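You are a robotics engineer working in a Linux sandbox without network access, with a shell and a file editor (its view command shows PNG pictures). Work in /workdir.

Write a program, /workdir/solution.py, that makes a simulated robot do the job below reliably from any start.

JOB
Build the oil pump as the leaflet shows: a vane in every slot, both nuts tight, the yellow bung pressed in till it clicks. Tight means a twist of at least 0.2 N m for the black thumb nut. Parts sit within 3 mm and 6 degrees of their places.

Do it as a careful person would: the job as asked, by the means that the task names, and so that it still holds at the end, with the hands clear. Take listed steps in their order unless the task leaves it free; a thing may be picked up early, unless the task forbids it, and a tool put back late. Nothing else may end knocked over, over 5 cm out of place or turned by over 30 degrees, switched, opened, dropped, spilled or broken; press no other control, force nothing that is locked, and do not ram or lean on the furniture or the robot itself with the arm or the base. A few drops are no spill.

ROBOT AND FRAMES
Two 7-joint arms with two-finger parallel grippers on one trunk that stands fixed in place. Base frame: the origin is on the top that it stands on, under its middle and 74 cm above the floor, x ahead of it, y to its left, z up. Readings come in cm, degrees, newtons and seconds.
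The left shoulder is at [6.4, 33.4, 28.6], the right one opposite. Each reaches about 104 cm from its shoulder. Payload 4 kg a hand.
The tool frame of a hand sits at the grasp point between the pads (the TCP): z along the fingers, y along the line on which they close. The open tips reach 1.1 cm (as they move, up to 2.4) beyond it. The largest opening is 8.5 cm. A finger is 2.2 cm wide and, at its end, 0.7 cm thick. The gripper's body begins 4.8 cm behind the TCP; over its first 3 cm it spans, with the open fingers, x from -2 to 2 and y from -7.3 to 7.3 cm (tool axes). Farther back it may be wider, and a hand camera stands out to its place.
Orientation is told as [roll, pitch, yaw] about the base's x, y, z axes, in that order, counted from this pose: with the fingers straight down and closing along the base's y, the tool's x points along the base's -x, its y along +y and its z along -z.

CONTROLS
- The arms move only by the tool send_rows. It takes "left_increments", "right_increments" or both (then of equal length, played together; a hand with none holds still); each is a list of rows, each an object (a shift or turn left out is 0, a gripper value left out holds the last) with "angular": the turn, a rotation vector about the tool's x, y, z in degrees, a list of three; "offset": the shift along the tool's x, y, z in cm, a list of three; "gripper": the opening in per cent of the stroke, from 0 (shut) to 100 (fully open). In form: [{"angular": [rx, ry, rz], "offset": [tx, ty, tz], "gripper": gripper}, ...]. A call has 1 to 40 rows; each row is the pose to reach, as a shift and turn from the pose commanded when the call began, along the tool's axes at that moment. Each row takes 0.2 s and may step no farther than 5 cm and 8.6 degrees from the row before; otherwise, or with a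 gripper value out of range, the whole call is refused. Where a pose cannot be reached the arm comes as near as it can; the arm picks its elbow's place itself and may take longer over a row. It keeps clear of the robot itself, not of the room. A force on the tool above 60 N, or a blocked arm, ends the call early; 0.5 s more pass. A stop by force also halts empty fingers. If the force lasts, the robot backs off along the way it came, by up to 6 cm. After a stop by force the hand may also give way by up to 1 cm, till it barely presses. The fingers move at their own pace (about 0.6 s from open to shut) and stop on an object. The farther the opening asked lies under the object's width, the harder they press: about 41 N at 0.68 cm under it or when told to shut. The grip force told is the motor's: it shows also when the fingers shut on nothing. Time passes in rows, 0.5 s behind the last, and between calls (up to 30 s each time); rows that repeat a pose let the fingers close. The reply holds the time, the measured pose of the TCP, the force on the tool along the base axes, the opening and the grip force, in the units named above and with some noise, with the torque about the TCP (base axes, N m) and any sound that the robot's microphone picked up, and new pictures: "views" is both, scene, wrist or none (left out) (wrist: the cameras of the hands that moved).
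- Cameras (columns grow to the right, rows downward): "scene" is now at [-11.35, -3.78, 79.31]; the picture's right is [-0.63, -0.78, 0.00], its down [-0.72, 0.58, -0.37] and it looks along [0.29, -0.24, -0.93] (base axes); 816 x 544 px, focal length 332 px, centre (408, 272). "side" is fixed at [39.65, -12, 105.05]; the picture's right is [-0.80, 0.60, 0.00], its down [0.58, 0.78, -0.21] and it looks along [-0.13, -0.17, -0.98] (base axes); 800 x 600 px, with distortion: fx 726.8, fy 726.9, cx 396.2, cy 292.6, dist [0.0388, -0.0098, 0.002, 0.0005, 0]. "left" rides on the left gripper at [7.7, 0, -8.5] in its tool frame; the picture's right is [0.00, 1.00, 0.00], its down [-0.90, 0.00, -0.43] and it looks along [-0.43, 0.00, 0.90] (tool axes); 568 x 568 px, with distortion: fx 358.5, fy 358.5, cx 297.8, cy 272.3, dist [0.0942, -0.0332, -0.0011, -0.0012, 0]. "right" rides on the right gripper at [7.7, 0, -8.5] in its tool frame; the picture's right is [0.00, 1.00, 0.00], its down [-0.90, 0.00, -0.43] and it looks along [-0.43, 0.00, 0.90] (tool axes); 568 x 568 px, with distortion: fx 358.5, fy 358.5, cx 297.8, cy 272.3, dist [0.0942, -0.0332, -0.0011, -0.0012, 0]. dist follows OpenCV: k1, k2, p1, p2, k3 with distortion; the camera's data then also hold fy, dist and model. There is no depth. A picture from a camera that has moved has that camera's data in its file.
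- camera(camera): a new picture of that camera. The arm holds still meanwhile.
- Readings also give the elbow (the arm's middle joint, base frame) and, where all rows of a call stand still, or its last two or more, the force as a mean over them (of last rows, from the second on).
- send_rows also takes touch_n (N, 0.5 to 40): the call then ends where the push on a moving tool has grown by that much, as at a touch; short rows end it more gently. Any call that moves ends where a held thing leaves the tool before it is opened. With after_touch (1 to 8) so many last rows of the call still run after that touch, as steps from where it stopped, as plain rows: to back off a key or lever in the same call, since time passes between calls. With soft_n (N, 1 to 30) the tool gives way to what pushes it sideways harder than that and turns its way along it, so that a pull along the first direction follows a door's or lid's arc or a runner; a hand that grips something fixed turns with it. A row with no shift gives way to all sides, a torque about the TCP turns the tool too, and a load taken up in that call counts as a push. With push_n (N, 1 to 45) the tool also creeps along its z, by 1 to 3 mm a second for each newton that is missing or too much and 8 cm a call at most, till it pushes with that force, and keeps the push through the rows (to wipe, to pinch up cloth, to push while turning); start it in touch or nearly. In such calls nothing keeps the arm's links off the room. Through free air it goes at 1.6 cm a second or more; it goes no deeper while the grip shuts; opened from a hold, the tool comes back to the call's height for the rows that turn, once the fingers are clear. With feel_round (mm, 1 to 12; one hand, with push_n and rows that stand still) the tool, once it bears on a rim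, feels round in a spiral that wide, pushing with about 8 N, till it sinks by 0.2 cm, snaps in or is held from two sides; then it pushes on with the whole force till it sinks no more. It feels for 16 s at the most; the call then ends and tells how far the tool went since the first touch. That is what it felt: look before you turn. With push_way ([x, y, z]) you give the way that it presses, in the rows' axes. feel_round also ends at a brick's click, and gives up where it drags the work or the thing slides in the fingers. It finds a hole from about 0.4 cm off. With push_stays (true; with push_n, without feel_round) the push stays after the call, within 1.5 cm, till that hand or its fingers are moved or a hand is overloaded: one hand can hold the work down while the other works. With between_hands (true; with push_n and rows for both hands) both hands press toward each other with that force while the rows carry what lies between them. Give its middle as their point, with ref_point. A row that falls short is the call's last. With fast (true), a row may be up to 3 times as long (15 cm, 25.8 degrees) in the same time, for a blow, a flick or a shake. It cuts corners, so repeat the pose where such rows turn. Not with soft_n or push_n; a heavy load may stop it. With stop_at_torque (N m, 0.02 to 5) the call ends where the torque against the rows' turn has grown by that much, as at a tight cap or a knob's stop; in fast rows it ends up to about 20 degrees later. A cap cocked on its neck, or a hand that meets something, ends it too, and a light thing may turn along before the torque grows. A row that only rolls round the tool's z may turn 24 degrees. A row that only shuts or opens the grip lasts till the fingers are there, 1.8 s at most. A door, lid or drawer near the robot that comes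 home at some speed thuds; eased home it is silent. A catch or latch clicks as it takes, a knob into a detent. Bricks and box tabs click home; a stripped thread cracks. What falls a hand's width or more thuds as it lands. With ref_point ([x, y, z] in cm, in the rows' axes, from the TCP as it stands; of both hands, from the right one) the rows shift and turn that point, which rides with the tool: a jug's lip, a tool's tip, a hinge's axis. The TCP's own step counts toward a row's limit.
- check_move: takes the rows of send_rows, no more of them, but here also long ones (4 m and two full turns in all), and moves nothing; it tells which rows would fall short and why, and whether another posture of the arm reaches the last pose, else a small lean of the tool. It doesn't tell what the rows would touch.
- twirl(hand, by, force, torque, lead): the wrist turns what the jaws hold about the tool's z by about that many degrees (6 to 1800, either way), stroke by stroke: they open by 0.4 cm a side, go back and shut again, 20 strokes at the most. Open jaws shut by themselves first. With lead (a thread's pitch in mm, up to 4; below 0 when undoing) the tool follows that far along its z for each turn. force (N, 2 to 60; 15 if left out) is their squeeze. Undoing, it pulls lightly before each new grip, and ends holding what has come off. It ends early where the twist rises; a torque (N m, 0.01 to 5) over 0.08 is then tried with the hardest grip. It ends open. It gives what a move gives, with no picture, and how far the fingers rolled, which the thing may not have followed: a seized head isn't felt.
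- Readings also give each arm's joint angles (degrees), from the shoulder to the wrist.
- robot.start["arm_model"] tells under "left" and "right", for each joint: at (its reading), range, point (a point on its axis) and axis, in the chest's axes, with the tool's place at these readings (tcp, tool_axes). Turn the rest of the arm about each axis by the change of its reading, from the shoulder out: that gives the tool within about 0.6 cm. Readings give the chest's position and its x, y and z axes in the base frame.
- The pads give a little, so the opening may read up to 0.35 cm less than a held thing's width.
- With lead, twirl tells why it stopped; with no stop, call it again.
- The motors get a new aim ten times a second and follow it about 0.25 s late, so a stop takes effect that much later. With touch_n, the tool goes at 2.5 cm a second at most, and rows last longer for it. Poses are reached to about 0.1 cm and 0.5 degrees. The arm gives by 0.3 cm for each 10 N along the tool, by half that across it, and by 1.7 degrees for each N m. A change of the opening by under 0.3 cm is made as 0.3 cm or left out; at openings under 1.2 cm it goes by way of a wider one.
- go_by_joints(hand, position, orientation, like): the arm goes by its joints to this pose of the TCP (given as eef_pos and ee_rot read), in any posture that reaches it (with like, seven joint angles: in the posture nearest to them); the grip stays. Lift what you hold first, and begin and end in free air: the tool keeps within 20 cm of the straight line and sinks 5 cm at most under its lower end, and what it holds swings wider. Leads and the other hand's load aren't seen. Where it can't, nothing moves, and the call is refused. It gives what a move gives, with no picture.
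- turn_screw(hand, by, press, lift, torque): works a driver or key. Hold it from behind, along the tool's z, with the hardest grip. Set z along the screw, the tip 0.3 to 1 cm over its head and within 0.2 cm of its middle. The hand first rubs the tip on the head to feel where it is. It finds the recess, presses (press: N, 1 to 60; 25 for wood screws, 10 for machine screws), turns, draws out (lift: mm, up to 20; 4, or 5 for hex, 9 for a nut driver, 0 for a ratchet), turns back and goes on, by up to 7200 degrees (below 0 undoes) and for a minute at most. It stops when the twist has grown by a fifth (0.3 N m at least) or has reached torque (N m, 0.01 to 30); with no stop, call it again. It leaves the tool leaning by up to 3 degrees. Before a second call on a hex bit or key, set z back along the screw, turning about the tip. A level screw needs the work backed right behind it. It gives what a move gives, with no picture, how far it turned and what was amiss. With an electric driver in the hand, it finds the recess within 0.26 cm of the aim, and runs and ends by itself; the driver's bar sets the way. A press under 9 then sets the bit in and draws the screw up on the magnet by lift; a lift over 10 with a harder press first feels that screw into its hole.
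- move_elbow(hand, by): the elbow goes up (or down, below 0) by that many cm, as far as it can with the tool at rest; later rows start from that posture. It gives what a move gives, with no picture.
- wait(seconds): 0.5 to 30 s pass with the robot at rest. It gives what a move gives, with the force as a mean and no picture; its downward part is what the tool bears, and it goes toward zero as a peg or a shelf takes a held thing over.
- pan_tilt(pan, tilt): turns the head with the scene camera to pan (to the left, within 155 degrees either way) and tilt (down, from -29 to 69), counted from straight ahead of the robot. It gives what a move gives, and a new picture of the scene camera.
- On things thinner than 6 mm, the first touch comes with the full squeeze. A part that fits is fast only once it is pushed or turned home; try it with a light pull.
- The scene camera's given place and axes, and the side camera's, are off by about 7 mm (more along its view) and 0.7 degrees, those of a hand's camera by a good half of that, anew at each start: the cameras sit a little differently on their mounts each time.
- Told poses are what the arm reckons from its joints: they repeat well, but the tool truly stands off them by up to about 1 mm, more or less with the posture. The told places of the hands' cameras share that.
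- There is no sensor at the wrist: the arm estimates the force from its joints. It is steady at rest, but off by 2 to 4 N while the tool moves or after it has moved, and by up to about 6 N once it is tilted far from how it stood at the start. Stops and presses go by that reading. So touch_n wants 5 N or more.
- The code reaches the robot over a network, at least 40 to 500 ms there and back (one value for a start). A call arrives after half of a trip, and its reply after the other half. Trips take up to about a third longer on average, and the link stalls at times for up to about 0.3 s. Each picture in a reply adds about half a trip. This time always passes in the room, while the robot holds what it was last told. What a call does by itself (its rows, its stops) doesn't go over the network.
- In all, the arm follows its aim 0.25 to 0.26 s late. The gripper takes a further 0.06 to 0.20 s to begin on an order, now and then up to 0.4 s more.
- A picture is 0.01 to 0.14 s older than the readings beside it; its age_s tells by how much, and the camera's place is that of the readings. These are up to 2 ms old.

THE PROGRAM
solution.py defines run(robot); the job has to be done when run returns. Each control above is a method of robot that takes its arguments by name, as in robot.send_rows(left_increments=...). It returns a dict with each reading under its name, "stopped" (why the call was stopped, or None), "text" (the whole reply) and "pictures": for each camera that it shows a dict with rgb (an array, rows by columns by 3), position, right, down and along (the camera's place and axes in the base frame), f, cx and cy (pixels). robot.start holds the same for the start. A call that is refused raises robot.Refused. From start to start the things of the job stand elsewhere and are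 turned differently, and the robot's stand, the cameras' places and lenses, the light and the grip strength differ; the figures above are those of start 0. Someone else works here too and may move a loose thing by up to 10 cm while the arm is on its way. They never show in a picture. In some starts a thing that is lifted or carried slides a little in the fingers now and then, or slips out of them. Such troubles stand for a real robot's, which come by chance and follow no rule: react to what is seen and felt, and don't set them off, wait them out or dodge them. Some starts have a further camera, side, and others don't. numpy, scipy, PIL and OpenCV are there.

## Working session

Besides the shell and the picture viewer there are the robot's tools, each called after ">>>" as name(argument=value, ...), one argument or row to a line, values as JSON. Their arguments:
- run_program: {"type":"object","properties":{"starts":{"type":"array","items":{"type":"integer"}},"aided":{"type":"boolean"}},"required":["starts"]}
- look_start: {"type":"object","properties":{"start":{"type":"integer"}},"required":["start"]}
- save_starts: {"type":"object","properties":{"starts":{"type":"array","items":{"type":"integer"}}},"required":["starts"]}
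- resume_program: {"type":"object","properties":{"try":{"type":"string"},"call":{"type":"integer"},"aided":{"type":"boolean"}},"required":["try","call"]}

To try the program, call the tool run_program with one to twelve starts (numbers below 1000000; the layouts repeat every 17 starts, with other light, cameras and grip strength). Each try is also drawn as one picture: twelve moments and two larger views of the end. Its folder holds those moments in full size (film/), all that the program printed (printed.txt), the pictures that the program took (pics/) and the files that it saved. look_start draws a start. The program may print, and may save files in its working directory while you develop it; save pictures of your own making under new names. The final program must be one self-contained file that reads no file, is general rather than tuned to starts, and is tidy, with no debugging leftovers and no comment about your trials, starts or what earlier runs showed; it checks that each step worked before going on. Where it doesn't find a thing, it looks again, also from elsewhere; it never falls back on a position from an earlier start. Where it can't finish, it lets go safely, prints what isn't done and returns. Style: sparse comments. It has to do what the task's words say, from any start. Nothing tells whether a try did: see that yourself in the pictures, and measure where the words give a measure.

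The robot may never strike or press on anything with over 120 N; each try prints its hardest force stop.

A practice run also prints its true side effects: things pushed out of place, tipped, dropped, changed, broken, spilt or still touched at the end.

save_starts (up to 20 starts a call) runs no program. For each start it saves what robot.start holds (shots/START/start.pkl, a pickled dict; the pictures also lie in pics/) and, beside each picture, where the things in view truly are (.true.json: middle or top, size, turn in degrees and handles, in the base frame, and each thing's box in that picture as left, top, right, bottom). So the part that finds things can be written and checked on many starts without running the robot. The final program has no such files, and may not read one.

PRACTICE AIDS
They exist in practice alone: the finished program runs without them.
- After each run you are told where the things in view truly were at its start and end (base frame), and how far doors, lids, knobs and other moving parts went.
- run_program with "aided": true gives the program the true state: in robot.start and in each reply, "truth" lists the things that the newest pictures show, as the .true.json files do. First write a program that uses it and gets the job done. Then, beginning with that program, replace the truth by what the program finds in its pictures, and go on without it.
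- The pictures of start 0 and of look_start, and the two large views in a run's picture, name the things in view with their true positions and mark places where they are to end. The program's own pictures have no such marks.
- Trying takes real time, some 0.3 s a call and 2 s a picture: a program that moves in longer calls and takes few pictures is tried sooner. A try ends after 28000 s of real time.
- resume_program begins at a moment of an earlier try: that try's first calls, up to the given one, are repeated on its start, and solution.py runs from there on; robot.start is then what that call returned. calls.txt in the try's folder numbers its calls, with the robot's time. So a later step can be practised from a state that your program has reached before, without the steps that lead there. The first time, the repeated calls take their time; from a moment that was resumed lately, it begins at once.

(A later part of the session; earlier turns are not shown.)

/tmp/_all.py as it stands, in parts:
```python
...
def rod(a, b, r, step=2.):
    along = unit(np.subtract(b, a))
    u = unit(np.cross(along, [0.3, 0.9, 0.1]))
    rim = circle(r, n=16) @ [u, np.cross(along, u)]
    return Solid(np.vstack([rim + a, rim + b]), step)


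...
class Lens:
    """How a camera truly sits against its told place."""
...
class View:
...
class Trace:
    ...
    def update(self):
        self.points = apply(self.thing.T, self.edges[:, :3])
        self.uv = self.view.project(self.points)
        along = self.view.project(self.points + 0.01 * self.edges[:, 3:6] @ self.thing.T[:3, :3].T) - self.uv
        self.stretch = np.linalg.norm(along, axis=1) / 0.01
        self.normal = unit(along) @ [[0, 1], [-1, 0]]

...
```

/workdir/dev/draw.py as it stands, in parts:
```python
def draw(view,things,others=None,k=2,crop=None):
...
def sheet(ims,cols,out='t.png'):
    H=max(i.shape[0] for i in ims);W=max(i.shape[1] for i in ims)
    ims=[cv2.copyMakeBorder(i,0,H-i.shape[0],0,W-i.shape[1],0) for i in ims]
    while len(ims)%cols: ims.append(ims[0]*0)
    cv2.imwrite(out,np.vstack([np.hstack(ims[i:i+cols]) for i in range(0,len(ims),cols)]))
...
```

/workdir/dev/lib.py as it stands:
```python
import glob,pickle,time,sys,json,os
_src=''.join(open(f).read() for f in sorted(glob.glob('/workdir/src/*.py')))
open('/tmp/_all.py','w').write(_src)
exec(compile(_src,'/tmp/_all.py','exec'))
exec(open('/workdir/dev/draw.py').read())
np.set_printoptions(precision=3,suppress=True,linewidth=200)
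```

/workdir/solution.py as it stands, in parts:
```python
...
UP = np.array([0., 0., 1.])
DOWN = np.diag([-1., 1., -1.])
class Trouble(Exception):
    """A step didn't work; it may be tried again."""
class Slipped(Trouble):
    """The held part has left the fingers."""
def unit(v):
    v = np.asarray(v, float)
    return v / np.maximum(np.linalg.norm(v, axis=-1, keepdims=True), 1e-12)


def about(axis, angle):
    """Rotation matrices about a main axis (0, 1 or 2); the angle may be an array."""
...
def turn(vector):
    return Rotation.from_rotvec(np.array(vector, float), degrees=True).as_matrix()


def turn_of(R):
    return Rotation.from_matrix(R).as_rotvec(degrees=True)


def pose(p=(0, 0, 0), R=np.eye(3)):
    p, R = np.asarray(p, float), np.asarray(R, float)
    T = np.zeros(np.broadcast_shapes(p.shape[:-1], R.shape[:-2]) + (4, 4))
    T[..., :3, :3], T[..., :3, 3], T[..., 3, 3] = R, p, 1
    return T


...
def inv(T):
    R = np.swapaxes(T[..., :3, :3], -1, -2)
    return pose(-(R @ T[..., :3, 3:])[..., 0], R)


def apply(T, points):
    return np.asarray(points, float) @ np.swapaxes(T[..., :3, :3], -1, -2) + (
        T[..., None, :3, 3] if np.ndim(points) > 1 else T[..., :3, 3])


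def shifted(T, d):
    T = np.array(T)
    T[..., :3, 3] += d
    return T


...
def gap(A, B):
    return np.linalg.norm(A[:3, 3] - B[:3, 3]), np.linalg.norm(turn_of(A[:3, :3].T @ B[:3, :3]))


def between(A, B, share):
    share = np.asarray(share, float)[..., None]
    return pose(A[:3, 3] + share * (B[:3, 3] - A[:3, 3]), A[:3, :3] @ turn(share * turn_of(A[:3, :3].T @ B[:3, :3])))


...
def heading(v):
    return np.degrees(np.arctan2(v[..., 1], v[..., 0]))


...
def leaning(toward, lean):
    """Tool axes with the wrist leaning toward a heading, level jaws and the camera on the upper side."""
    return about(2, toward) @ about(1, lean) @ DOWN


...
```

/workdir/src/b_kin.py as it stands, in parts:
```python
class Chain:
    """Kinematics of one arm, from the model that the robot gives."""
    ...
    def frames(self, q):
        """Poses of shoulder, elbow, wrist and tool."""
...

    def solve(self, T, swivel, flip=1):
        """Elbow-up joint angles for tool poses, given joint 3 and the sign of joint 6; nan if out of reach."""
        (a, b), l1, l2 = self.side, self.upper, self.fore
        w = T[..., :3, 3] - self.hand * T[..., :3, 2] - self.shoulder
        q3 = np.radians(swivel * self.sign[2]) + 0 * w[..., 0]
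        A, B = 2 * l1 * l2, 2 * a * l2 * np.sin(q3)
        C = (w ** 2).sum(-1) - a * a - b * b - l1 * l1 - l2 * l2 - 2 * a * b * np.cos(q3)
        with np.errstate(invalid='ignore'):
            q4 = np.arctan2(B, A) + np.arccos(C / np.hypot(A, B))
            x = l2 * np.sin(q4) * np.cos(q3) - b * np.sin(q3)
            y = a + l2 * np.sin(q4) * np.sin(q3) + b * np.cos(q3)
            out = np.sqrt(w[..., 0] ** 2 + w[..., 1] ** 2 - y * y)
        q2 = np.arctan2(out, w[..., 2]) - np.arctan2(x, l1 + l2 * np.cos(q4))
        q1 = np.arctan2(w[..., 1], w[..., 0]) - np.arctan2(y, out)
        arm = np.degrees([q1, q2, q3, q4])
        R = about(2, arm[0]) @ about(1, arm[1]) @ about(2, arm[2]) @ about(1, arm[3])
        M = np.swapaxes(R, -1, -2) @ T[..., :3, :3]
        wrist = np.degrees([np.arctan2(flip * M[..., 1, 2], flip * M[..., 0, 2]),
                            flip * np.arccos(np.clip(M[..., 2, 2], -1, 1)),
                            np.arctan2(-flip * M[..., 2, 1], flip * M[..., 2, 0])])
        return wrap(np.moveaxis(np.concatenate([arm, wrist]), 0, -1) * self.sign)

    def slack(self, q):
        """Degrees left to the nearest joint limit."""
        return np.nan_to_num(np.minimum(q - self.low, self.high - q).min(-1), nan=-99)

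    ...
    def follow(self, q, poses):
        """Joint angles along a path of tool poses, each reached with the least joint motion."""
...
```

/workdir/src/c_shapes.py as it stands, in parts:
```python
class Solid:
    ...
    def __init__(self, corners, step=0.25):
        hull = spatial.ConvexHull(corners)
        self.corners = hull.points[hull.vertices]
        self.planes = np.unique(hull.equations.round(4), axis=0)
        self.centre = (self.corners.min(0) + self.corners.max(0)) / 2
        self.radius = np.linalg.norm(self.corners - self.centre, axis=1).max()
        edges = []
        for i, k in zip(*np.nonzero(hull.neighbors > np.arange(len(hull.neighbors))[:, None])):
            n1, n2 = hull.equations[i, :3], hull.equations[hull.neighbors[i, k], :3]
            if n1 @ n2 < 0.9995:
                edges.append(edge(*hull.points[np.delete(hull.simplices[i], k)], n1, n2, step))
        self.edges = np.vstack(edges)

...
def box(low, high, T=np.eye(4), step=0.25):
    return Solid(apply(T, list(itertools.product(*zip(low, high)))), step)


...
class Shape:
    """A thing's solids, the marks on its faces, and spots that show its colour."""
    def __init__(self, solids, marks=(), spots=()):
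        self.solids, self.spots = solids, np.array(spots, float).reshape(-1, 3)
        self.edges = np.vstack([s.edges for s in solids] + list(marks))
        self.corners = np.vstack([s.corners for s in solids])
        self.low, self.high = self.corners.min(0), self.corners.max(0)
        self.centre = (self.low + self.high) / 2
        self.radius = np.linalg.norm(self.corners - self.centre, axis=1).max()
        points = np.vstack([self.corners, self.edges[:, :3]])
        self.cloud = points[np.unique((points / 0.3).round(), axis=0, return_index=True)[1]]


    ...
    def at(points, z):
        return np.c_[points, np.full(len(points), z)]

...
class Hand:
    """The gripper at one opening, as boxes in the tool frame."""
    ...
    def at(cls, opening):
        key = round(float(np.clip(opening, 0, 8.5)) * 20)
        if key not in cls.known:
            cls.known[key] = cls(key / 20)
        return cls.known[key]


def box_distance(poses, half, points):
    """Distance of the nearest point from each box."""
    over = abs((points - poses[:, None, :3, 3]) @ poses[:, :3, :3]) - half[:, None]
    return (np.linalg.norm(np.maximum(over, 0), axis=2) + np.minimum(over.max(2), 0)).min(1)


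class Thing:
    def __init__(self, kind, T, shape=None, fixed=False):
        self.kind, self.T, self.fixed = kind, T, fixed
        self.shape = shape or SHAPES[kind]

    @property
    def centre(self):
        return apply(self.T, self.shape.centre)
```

```bash
cd /workdir && cat > dev/t4.py <<'EOF'
exec(open('/workdir/dev/lib.py').read())
ims=[]
P=[Thing('p',np.eye(4),Shape([rod((0,0,0),(0,0,11),5.5,1),rod((-3,0,10),(-16,0,75),4,1)]))]
for k,c in((4,'side'),(8,'side'),(9,'side'),(6,'scene'),(5,'scene'),(10,'side')):
    st=pickle.load(open(f'shots/{k}/start.pkl','rb'));v=View(st['pictures'][c])
    im=draw(v,P,k=1)
    ims.append(cv2.resize(im,(800,int(800*im.shape[0]/im.shape[1]))))
sheet(ims,2)
EOF
python3 dev/t4.py
```

```text
(no output)
```

View /workdir/t.png

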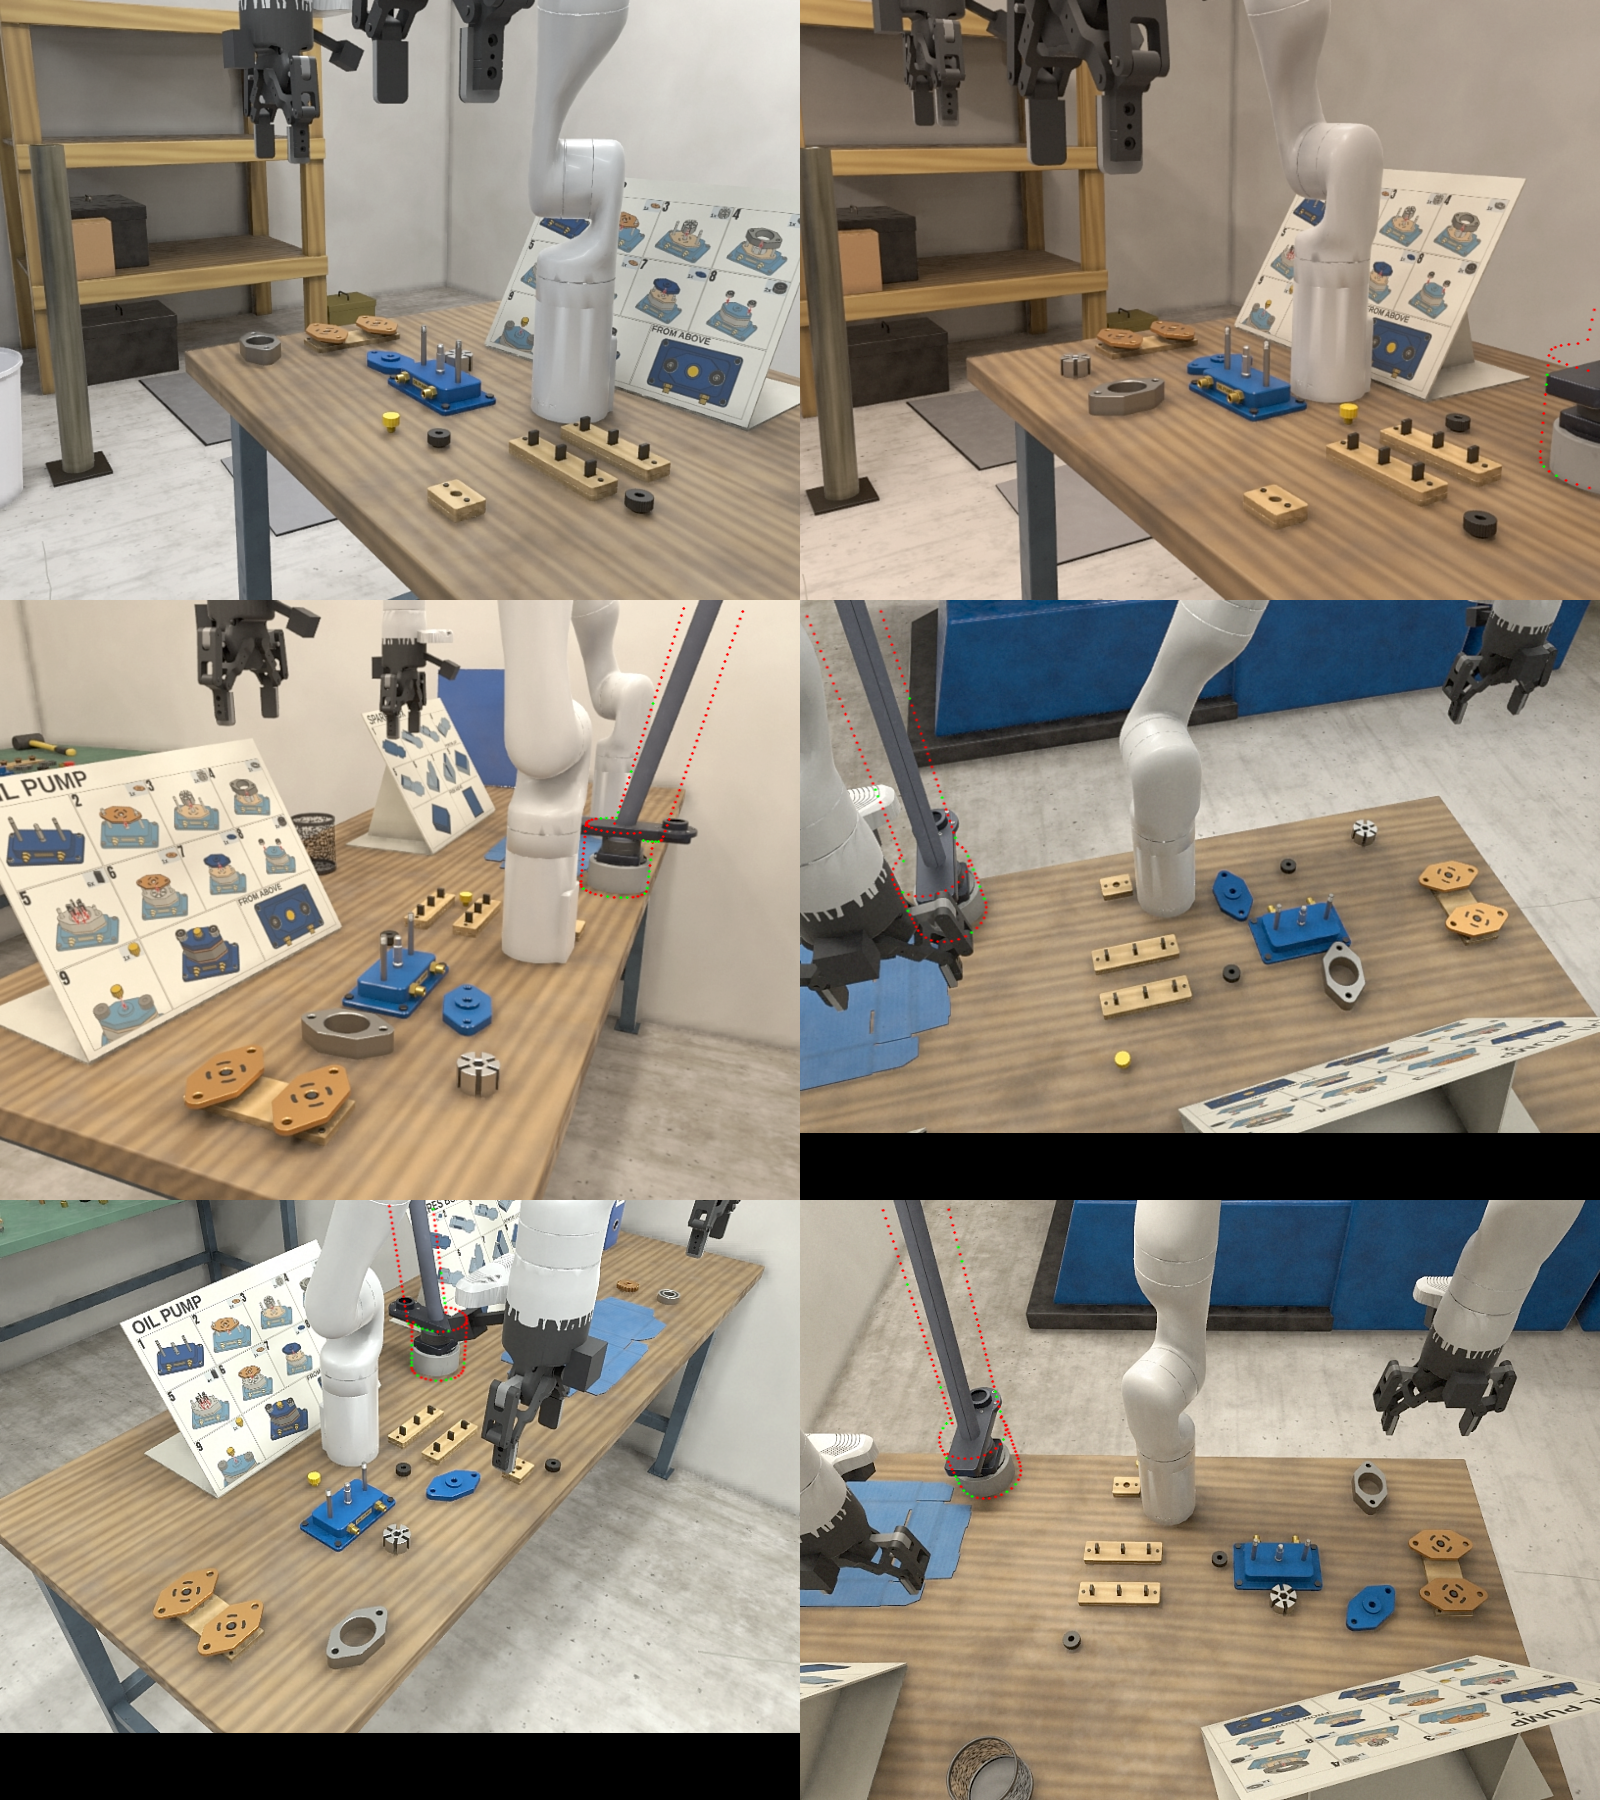

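```bash
cd /workdir && python3 - <<'EOF'
s=open('src/b_kin.py').read()
s=s.replace('''    def solve(self, T, swivel, flip=1):
        """Elbow-up joint angles for tool poses, given joint 3 and the sign of joint 6; nan if out of reach."""''','''    def solve(self, T, swivel):
        """Elbow-up joint angles for tool poses, given joint 3; nan if out of reach."""''')
s=s.replace('''        wrist = np.degrees([np.arctan2(flip * M[..., 1, 2], flip * M[..., 0, 2]),
                            flip * np.arccos(np.clip(M[..., 2, 2], -1, 1)),
                            np.arctan2(-flip * M[..., 2, 1], flip * M[..., 2, 0])])''','''        wrist = np.degrees([np.arctan2(M[..., 1, 2], M[..., 0, 2]), np.arccos(np.clip(M[..., 2, 2], -1, 1)),
                            np.arctan2(-M[..., 2, 1], M[..., 2, 0])])''')
open('src/b_kin.py','w').write(s)
s=open('src/c_shapes.py').read()
s=s.replace('''def box_distance(poses, half, points):
    """Distance of the nearest point from each box."""
    over = abs((points - poses[:, None, :3, 3]) @ poses[:, :3, :3]) - half[:, None]
    return (np.linalg.norm(np.maximum(over, 0), axis=2) + np.minimum(over.max(2), 0)).min(1)
''','''def box_distance(poses, half, points):
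    """Distance of each point (columns) from each box (rows)."""
    over = abs((points - poses[:, None, :3, 3]) @ poses[:, :3, :3]) - half[:, None]
    return np.linalg.norm(np.maximum(over, 0), axis=2) + np.minimum(over.max(2), 0)


def line_distance(points, a, b):
    along = b - a
    share = np.clip(((points - a) * along).sum(-1) / (along * along).sum(-1), 0, 1)
    return np.linalg.norm(points - a - share[..., None] * along, axis=-1)
''')
s=s.replace('''        return apply(self.T, self.shape.centre)
''','''        return apply(self.T, self.shape.centre)

    def distance(self, points, within=3.):
        """How near the nearest of these points comes."""
        points, least = apply(inv(self.T), points), within
        points = points[((points > self.shape.low - within) & (points < self.shape.high + within)).all(1)]
        for solid in self.shape.solids if len(points) else ():
            near = points[((points > solid.low - least) & (points < solid.high + least)).all(1)]
            if len(near):
                least = min(least, solid.distance(near).min())
        return least

    def clearance(self, other, within=3.):
        if np.linalg.norm(self.centre - other.centre) > self.shape.radius + other.shape.radius + within:
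            return within
        return min(self.distance(apply(other.T, other.shape.cloud), within),
                   other.distance(apply(self.T, self.shape.cloud), within))
''')
s=s.replace('''        self.centre = (self.corners.min(0) + self.corners.max(0)) / 2
        self.radius = np.linalg.norm(self.corners - self.centre, axis=1).max()
        edges = []''','''        self.low, self.high = self.corners.min(0), self.corners.max(0)
        self.centre = (self.low + self.high) / 2
        self.radius = np.linalg.norm(self.corners - self.centre, axis=1).max()
        edges = []''')
open('src/c_shapes.py','w').write(s)
EOF
cat > src/e_arm.py <<'EOF'
STROKE = 8.55
ROOMY = 3.
SWIVELS = np.arange(-90, 91, 10.)
HEAD_POST = [((0, 0, 0), (0, 0, 3), 6.3), ((1, 0, 8.5), (-9, 0, 9), 5.), ((0, 0, 9), (-13, 0, 75), 3.6),
             ((-12, 0, 76), (-12, 0, 84), 12.)]


class Cell:
    """The robot, its latest readings, and what is known to stand on the bench."""

    def __init__(self, robot):
        self.robot, self.now = robot, robot.start
        self.things, self.level = [], 0.
        self.arms = [Arm(self, side) for side in ('left', 'right')]

    def all(self, kind):
        return [t for t in self.things if t.kind == kind]


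class Arm:
    def __init__(self, cell, side):
        self.cell, self.side, self.lens = cell, side, Lens()
        self.chain = Chain(cell.now['arm_model'][side], cell.now['chest position'])
        self.foot = self.chain.shoulder * (1, 1, 0)
        self.held, self.hold, self.width = None, None, 0.
        self._posts = None

    @property
    def T(self):
        R = Rotation.from_euler('xyz', self.read('ee_rot'), degrees=True).as_matrix()
        return pose(self.read('eef_pos'), R @ DOWN)

    @property
    def q(self):
        return self.read('joint angles')

    @property
    def opening(self):
        return float(self.read('opening'))

    def read(self, name):
        return np.array(self.cell.now[f'{self.side}_{name}'], float)

    def column(self):
        return [(self.foot, self.foot + 20 * UP, 5.9), (self.foot + 22 * UP, self.foot + 29 * UP, 7.2)]

    def posts(self):
        """The rest of the robot as capsules, with the margin that the robot itself keeps."""
        if self._posts is None:
            other, = [arm for arm in self.cell.arms if arm is not self]
            joints = [T[:3, 3] for T in other.chain.frames(other.q)]
            links = [(a, b, r) for a, b, r in zip(joints, joints[1:], (8., 8., 11.))]
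            self._posts = [(np.array(a, float), np.array(b, float), r) for a, b, r in HEAD_POST + other.column() + links]
        return self._posts

    def hand_room(self, T, opening, skip=(), enough=ROOMY):
        """How far the hand stays from the bench, the things and the robot."""
        hand = Hand.at(opening)
        cloud = apply(T, hand.cloud)
        least = min(enough, cloud[:, 2].min() - self.cell.level)
        middle = apply(T, [0, 0, -11])
        for a, b, r in self.column() + self.posts():
            if least > 0 and line_distance(middle, a, b) < r + 15 + least:
                least = min(least, line_distance(cloud, a, b).min() - r)
        things = [t for t in self.cell.things if t not in skip and t is not self.held]
        if things and least > 0:
            back = inv(T)
            apart = box_distance(hand.poses, hand.half, apply(back, [t.centre for t in things]))
            for thing, distances in zip(things, apart.T):
                near = distances < thing.shape.radius + least
                if least > 0 and near.any():
                    least = thing.distance(cloud, least)
                    points = apply(back @ thing.T, thing.shape.cloud)
                    least = min(least, box_distance(hand.poses[near], hand.half[near], points).min())
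        return least

    def link_room(self, q):
        """How far the links stay from tall things and the robot, for any number of postures."""
        shoulder, elbow, wrist, tool = self.chain.frames(q)
        s, e, w = (T[..., None, :3, 3] for T in (shoulder, elbow, wrist))
        share = np.linspace(0, 1, 7)[:, None]
        lower = np.concatenate([e + share * (w - e), w + 8 * tool[..., None, :3, 2]], -2)
        points = np.concatenate([s + share[1:] * (e - s), lower], -2)
        room = [line_distance(points, a, b).min(-1) - r - 5.2 for a, b, r in self.posts()]
        room += [line_distance(lower, a, b).min(-1) - r - 4.6 for a, b, r in self.column()]
        room.append(points[..., 2].min(-1) - 14)
        hand = apply(tool, [(0, 0, -20), (0, 0, -12), (0, 0, -4), (6.5, -3, -15), (6.5, 3, -15), (7, 0, -10)])
        room.append((line_distance(hand, s, e) - (4.5, 4.5, 6, 2.5, 2.5, 2.5)).min(-1) - 6)
        for thing in self.cell.all('leaflet'):
            room.append(thing.shape.solids[0].distance(apply(inv(thing.T), points)).min(-1) - 6.5)
        return np.min(room, axis=0)

    def postures(self, poses, slack=3.):
        """Joint paths through these poses, one for each elbow place, and what each costs (inf if it won't do)."""
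        q = self.chain.solve(np.asarray(poses)[..., None, :, :, :], SWIVELS[:, None])
        free = np.minimum(q - self.chain.low, self.chain.high - q).min(-2)
        steady = abs(np.diff(q, axis=-2)).max((-1, -2), initial=0) < 45
        with np.errstate(invalid='ignore'):
            fit = (free.min(-1) > slack) & steady & (q[..., 5].min(-1) > 12) & (q[..., 3].min(-1) > 15)
        tight = np.maximum(1 - free / (15, 15, 15, 9, 15, 12, 20), 0) ** 2
        return q, np.where(fit, tight.sum(-1) * 3 + (SWIVELS / 70) ** 2, np.inf)

    def posture(self, poses, near=None):
        """The best joint path through these poses and its cost, or None."""
        q, cost = self.postures(poses)
        if near is not None:
            cost = cost + np.nan_to_num(abs(q[:, 0] - near).max(-1)) / 200
        for i in np.argsort(cost)[:np.isfinite(cost).sum()]:
            if self.link_room(q[i]).min() > 0.3:
                return q[i], cost[i]
        return None

    def room(self, q, enough=ROOMY):
        """How far hand and load stay from everything in this posture."""
        T = self.chain.tool(q)
        least = self.hand_room(T, self.opening, enough=enough)
        if self.held:
            load = Thing('load', T @ self.hold, self.held.shape)
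            cloud = apply(load.T, load.shape.corners)
            least = min([least, cloud[:, 2].min() - self.cell.level]
                        + [line_distance(cloud, a, b).min() - r + 1 for a, b, r in self.column() + self.posts()]
                        + [load.clearance(t, enough) for t in self.cell.things if t is not self.held])
        return least

    def clear(self, a, b, margins):
        """Whether the straight way between two postures is free; the margin grows away from its ends."""
        tools = self.chain.tool(np.linspace(a, b, 9))
        length = np.linalg.norm(np.diff(tools[:, :3, 3], axis=0), axis=1).sum() + abs(b - a).max() / 8
        share = np.linspace(0, 1, int(length / 1.5) + 3)[1:-1]
        path = a + share[:, None] * (b - a)
        need = np.minimum(np.minimum(margins[0] + 0.1 * length * share, margins[1] + 0.1 * length * (1 - share)), 2.2)
        if self.link_room(path).min() < min(0, *self.link_room(np.array([a, b]))):
            return False
        order = np.argsort(np.arange(len(share)) * 0.618 % 1)
        return all(self.room(path[i], need[i] + 0.01) >= need[i] for i in order)

    def route(self, goal):
        """Postures that lead to the goal through free air."""
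        start = self.q
        ends = [min(0.6 * self.room(q), self.room(q)) - 0.05 for q in (start, goal)]
        if self.clear(start, goal, ends):
            return [goal]
        rng = np.random.default_rng(0)

        def stops(q):
            T = self.chain.tool(q)
            out = unit((T[:3, 3] - self.foot) * (1, 1, 0))
            for up, away in sorted(itertools.product((3, 7, 12, 20, 30), (0, 5, 11, -8)), key=lambda p: p[0] + abs(p[1])):
                yield self.chain.solve(shifted(T, up * UP + away * out), q[2])
            for spread in np.linspace(8, 45, 60):
                yield q + rng.normal(0, spread, 7) + (goal + start - 2 * q) * rng.uniform(0, 0.5)

        reached = [[(start, ends[0])], [(goal, ends[1])]]
        for pair in zip(stops(start), stops(goal)):
            for side, q in enumerate(pair):
                if self.chain.slack(q) < 3 or self.link_room(q) < 0.5 or self.room(q) < 2.2:
                    continue
                root, margin = reached[side][0]
                if self.clear(root, q, (margin, 2)):
                    reached[side].append((q, 2))
                    for other, margin in reached[1 - side][:1] + reached[1 - side][1:][-3:]:
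                        if self.clear(q, other, (2, margin)):
                            return [v for v in ((q, other), (other, q))[side] if v is not start and v is not goal] + [goal]
        raise Trouble('no free way for the arm')

    def call(self, control, **arguments):
        try:
            self.cell.now = getattr(self.cell.robot, control)(**arguments)
        except self.cell.robot.Refused as refusal:
            raise Trouble(f'the robot refused a move: {refusal}') from None
        for arm in self.cell.arms:
            if arm is not self:
                arm._posts = None
        if self.held:
            self.held.T = self.T @ self.hold
            if self.opening < 0.6 * self.width - 0.1 or 'left the' in (self.cell.now['stopped'] or ''):
                part, self.held = self.held, None
                raise Slipped(f'the {part.kind} slipped out of the fingers')
        return self.cell.now['stopped']

    def travel(self, goal):
        for stop in self.route(goal):
            start = self.q
            for legs in range(1, 9):
                path = self.chain.tool(np.linspace(start, stop, 8 * legs + 1))[:, :3, 3]
                pieces = [path[8 * i:8 * i + 9] for i in range(legs)]
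                if all(line_distance(p, p[0], p[-1] + 1e-6).max() < 9 and p[:, 2].min() > min(p[0, 2], p[-1, 2]) - 3
                       for p in pieces):
                    break
            for q in np.linspace(start, stop, legs + 1)[1:]:
                T = self.chain.tool(q)
                angles = Rotation.from_matrix(T[:3, :3] @ DOWN).as_euler('xyz', degrees=True)
                stopped = self.call('go_by_joints', hand=self.side, position=T[:3, 3].tolist(),
                                    orientation=angles.tolist(), like=q.tolist())
                if stopped or gap(self.T, T)[0] > 1.5:
                    raise Trouble(f'the arm was stopped on its way: {stopped}')

    def rows(self, poses, opening=None):
        grip = {} if opening is None else {'gripper': float(np.clip(100 * opening / STROKE, 0, 100))}
        return {f'{self.side}_increments': [dict(offset=M[:3, 3].tolist(), angular=turn_of(M[:3, :3]).tolist(), **grip)
                                            for M in inv(self.T) @ np.asarray(poses)]}

    def play(self, poses, opening=None, **options):
        """Runs through the poses, one for each row; tells why it stopped early, if it did."""
        for i in range(0, len(poses), 40):
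            stopped = self.call('send_rows', **self.rows(poses[i:i + 40], opening), **options)
            if stopped:
                return stopped
        return None

    def line(self, T, step):
        distance, angle = gap(self.T, T)
        n = int(np.ceil(max(distance / step, angle / 6, 1)))
        return between(self.T, T, np.arange(1, n + 1) / n)

    def move(self, T, step=1.5, **options):
        return self.play(self.line(T, step), **options)

    def settle(self, T, within=0.02):
        """Corrects the pose by the readings."""
        for _ in range(4):
            distance, angle = gap(self.T, T)
            if distance < within and angle < 8 * within:
                break
            self.move(T, 1.)
        if gap(self.T, T)[0] > 0.3:
            raise Trouble('the arm falls short of its aim')

    def fingers(self, opening):
        self.play([self.T], opening)

    def look(self):
        picture = self.cell.robot.camera(camera=self.side)['pictures'][self.side]
        return View(picture, self.lens, self.T, self.opening)
EOF
cat > dev/survey0.py <<'EOF'


def run(robot):
    import pickle
    cell = Cell(robot)
    left, right = cell.arms
    arm, far = (left, right) if left.T[1, 3] + right.T[1, 3] > 0 else (right, left)
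    shots = []
    for a in (far, arm):
        if a.T[2, 3] < 34:
            a.move(shifted(a.T, (34 - a.T[2, 3]) * UP), 3)
    far.travel(far.posture([pose(far.foot + (32, 0, 40), leaning(180, 0))], far.q)[0][0])
    cell.level = 27.
    bearings = [-110, -66, -22, 22, 66, 110]
    if heading(arm.T[:3, 3] - arm.foot) > 0:
        bearings.reverse()
    for b in bearings:
        found = None
        for reach, db in ((29, 0), (26, 0), (29, -8), (26, -15), (26, -25)):
            c = b + db * np.sign(b)
            T = pose(arm.foot + about(2, c) @ (reach, 0, 32), leaning(c + 180, 17))
            found = arm.posture([T], arm.q)
            if found and arm.hand_room(T, 8.5) > 2:
                break
        try:
            arm.travel(found[0][0])
        except Trouble as e:
            print('trouble', e)
        print(b, reach, db, arm.q, gap(arm.T, T), cell.now['time'])
        r = robot.camera(camera=arm.side)
        shots.append((r['pictures'][arm.side], arm.T, arm.opening))
    pickle.dump((arm.side, shots), open('survey.pkl', 'wb'))
EOF
cat > dev/mk.sh <<'EOF'
#!/bin/bash
# builds solution.py from src plus optional extra files
cd /workdir
python3 - "$@" <<'PY'
import sys,glob
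parts=[open(f).read().strip('\n') for f in sorted(glob.glob('src/*.py'))+sys.argv[1:]]
open('solution.py','w').write('\n\n\n'.join(parts)+'\n')
PY
python3 -c "import ast;ast.parse(open('solution.py').read())" && wc -l solution.py
EOF
chmod +x dev/mk.sh; dev/mk.sh dev/survey0.py
cat > dev/fake.py <<'EOF'
# kinematic stand-in for the robot, for dry runs of the planner
class Fake:
    class Refused(Exception): pass
    def __init__(s,k):
        s.start=pickle.load(open(f'/workdir/shots/{k}/start.pkl','rb'));s.now=dict(s.start);s.calls=0
        s.c={h:Chain(s.start['arm_model'][h],s.start['chest position']) for h in('left','right')}
    def set(s,h,q,dt):
        T=s.c[h].tool(q);s.now=dict(s.now);s.calls+=1
        s.now.update({h+'_joint angles':list(q),h+'_eef_pos':list(T[:3,3]),h+'_ee_rot':list(Rotation.from_matrix(T[:3,:3]@DOWN).as_euler('xyz',degrees=True)),'time':s.now['time']+dt,'stopped':None})
        return s.now
    def go_by_joints(s,hand,position,orientation,like): return s.set(hand,np.array(like),1.4+.048*abs(np.array(like)-s.now[hand+'_joint angles']).max())
    def send_rows(s,**kw):
        for h in s.c:
            rows=kw.get(h+'_increments')
            if rows:
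                q=np.array(s.now[h+'_joint angles']);T=s.c[h].tool(q)
                p=s.c[h].follow(q,[T@pose(r['offset'],turn(r['angular'])) for r in rows])
                if s.c[h].slack(p).min()<0: print('LIMIT',p[s.c[h].slack(p).argmin()])
                s.set(h,p[-1],.5+.2*len(rows))
                if 'gripper' in rows[-1]: s.now[h+'_opening']=rows[-1]['gripper']*.0855
        return s.now
    def camera(s,camera): return {'pictures':{camera:s.start['pictures'][camera]}}
EOF
cat > dev/t4.py <<'EOF'
exec(open('/workdir/dev/lib.py').read());exec(open('dev/fake.py').read());exec(open('dev/survey0.py').read())
os.chdir('/tmp')
for k in(0,16,2):
    t=time.time();f=Fake(k);run(f);print(k,f.calls,time.time()-t)
EOF
python3 dev/t4.py
```

```text
968 solution.py
-110 29 0 [-96.481 -15.056  10.    118.963   4.202  58.948  -5.102] (np.float64(4.4215320177105726e-14), np.float64(2.056038504313816e-14)) 17.181515565094777
-66 29 0 [-80.256 -14.524 -10.    118.407  -4.344  58.998   5.882] (np.float64(2.3024216127992717e-14), np.float64(4.607938369446754e-14)) 19.541515565094777
-22 29 0 [-50.544 -15.257 -20.    118.139  -8.843  59.607  11.797] (np.float64(1.7404671430534633e-14), np.float64(1.2759795033585638e-14)) 22.367717577780216
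22 29 0 [ -6.544 -15.257 -20.    118.139  -8.843  59.607  11.797] (np.float64(1.2306961192854808e-14), np.float64(3.893221556694395e-14)) 25.879717577780212
66 29 0 [ 37.456 -15.257 -20.    118.139  -8.843  59.607  11.797] (np.float64(7.32410687763558e-15), np.float64(6.5942372808840994e-15)) 29.391717577780213
110 26 -15 [ 61.819 -20.589 -20.    120.91  -12.193  62.316  17.502] (np.float64(7.32410687763558e-15), np.float64(3.286697462562926e-14)) 31.96114237600845
0 8 0.08700299263000488
-110 29 0 [-82.135 -16.357  20.    119.254   9.06   59.516 -11.255] (np.float64(1.502702346173435e-14), np.float64(2.3031509023050472e-14)) 20.184332456819604
-66 29 0 [-66.388 -14.484   0.    118.703  -0.133  58.781   0.439] (np.float64(1.9131948672901813e-14), np.float64(2.338178026752124e-14)) 22.544332456819603
-22 29 0 [-36.265 -14.526 -10.    118.426  -4.348  58.981   5.893] (np.float64(2.4613922385709617e-14), np.float64(3.506157660981757e-14)) 25.39023988450986
22 29 0 [ -6.552 -15.259 -20.    118.159  -8.848  59.591  11.809] (np.float64(2.0097183471152322e-14), np.float64(3.894845303424357e-14)) 28.216469390399798
66 29 0 [ 37.448 -15.259 -20.    118.159  -8.848  59.591  11.809] (np.float64(1.9860273225978185e-14), np.float64(9.471563253796966e-15)) 31.7284693903998
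110 26 -15 [ 61.81  -20.593 -20.    120.93  -12.199  62.302  17.517] (np.float64(8.379058453350832e-15), np.float64(1.3606203594520405e-14)) 34.29784671711468
16 9 0.07180547714233398
110 29 0 [-96.519 -15.048  10.    119.007   4.19   58.895  -5.064] (np.float64(3.287760111959343e-14), np.float64(4.2038286098344736e-14)) 13.153109766332728
66 29 0 [-80.286 -14.521 -10.    118.452  -4.355  58.95    5.92 ] (np.float64(1.464821375527116e-14), np.float64(5.3907080107958237e-14)) 15.513109766332727
22 29 0 [-50.57  -15.255 -20.    118.186  -8.856  59.562  11.835] (np.float64(1.5888218580782548e-14), np.float64(1.7371824727949546e-14)) 18.339437767668983
-22 29 0 [ -6.57  -15.255 -20.    118.186  -8.856  59.562  11.835] (np.float64(1.2306961192854808e-14), np.float64(1.084558481136862e-14)) 21.851437767668983
-66 29 0 [ 37.43  -15.255 -20.    118.186  -8.856  59.562  11.835] (np.float64(8.140289677804162e-15), np.float64(1.543176208307114e-14)) 25.363437767668984
-110 26 -15 [ 61.788 -20.59  -20.    120.957 -12.209  62.274  17.548] (np.float64(3.552713678800501e-15), np.float64(2.1716425179079735e-14)) 27.932648115590275
2 7 0.06402063369750977
```

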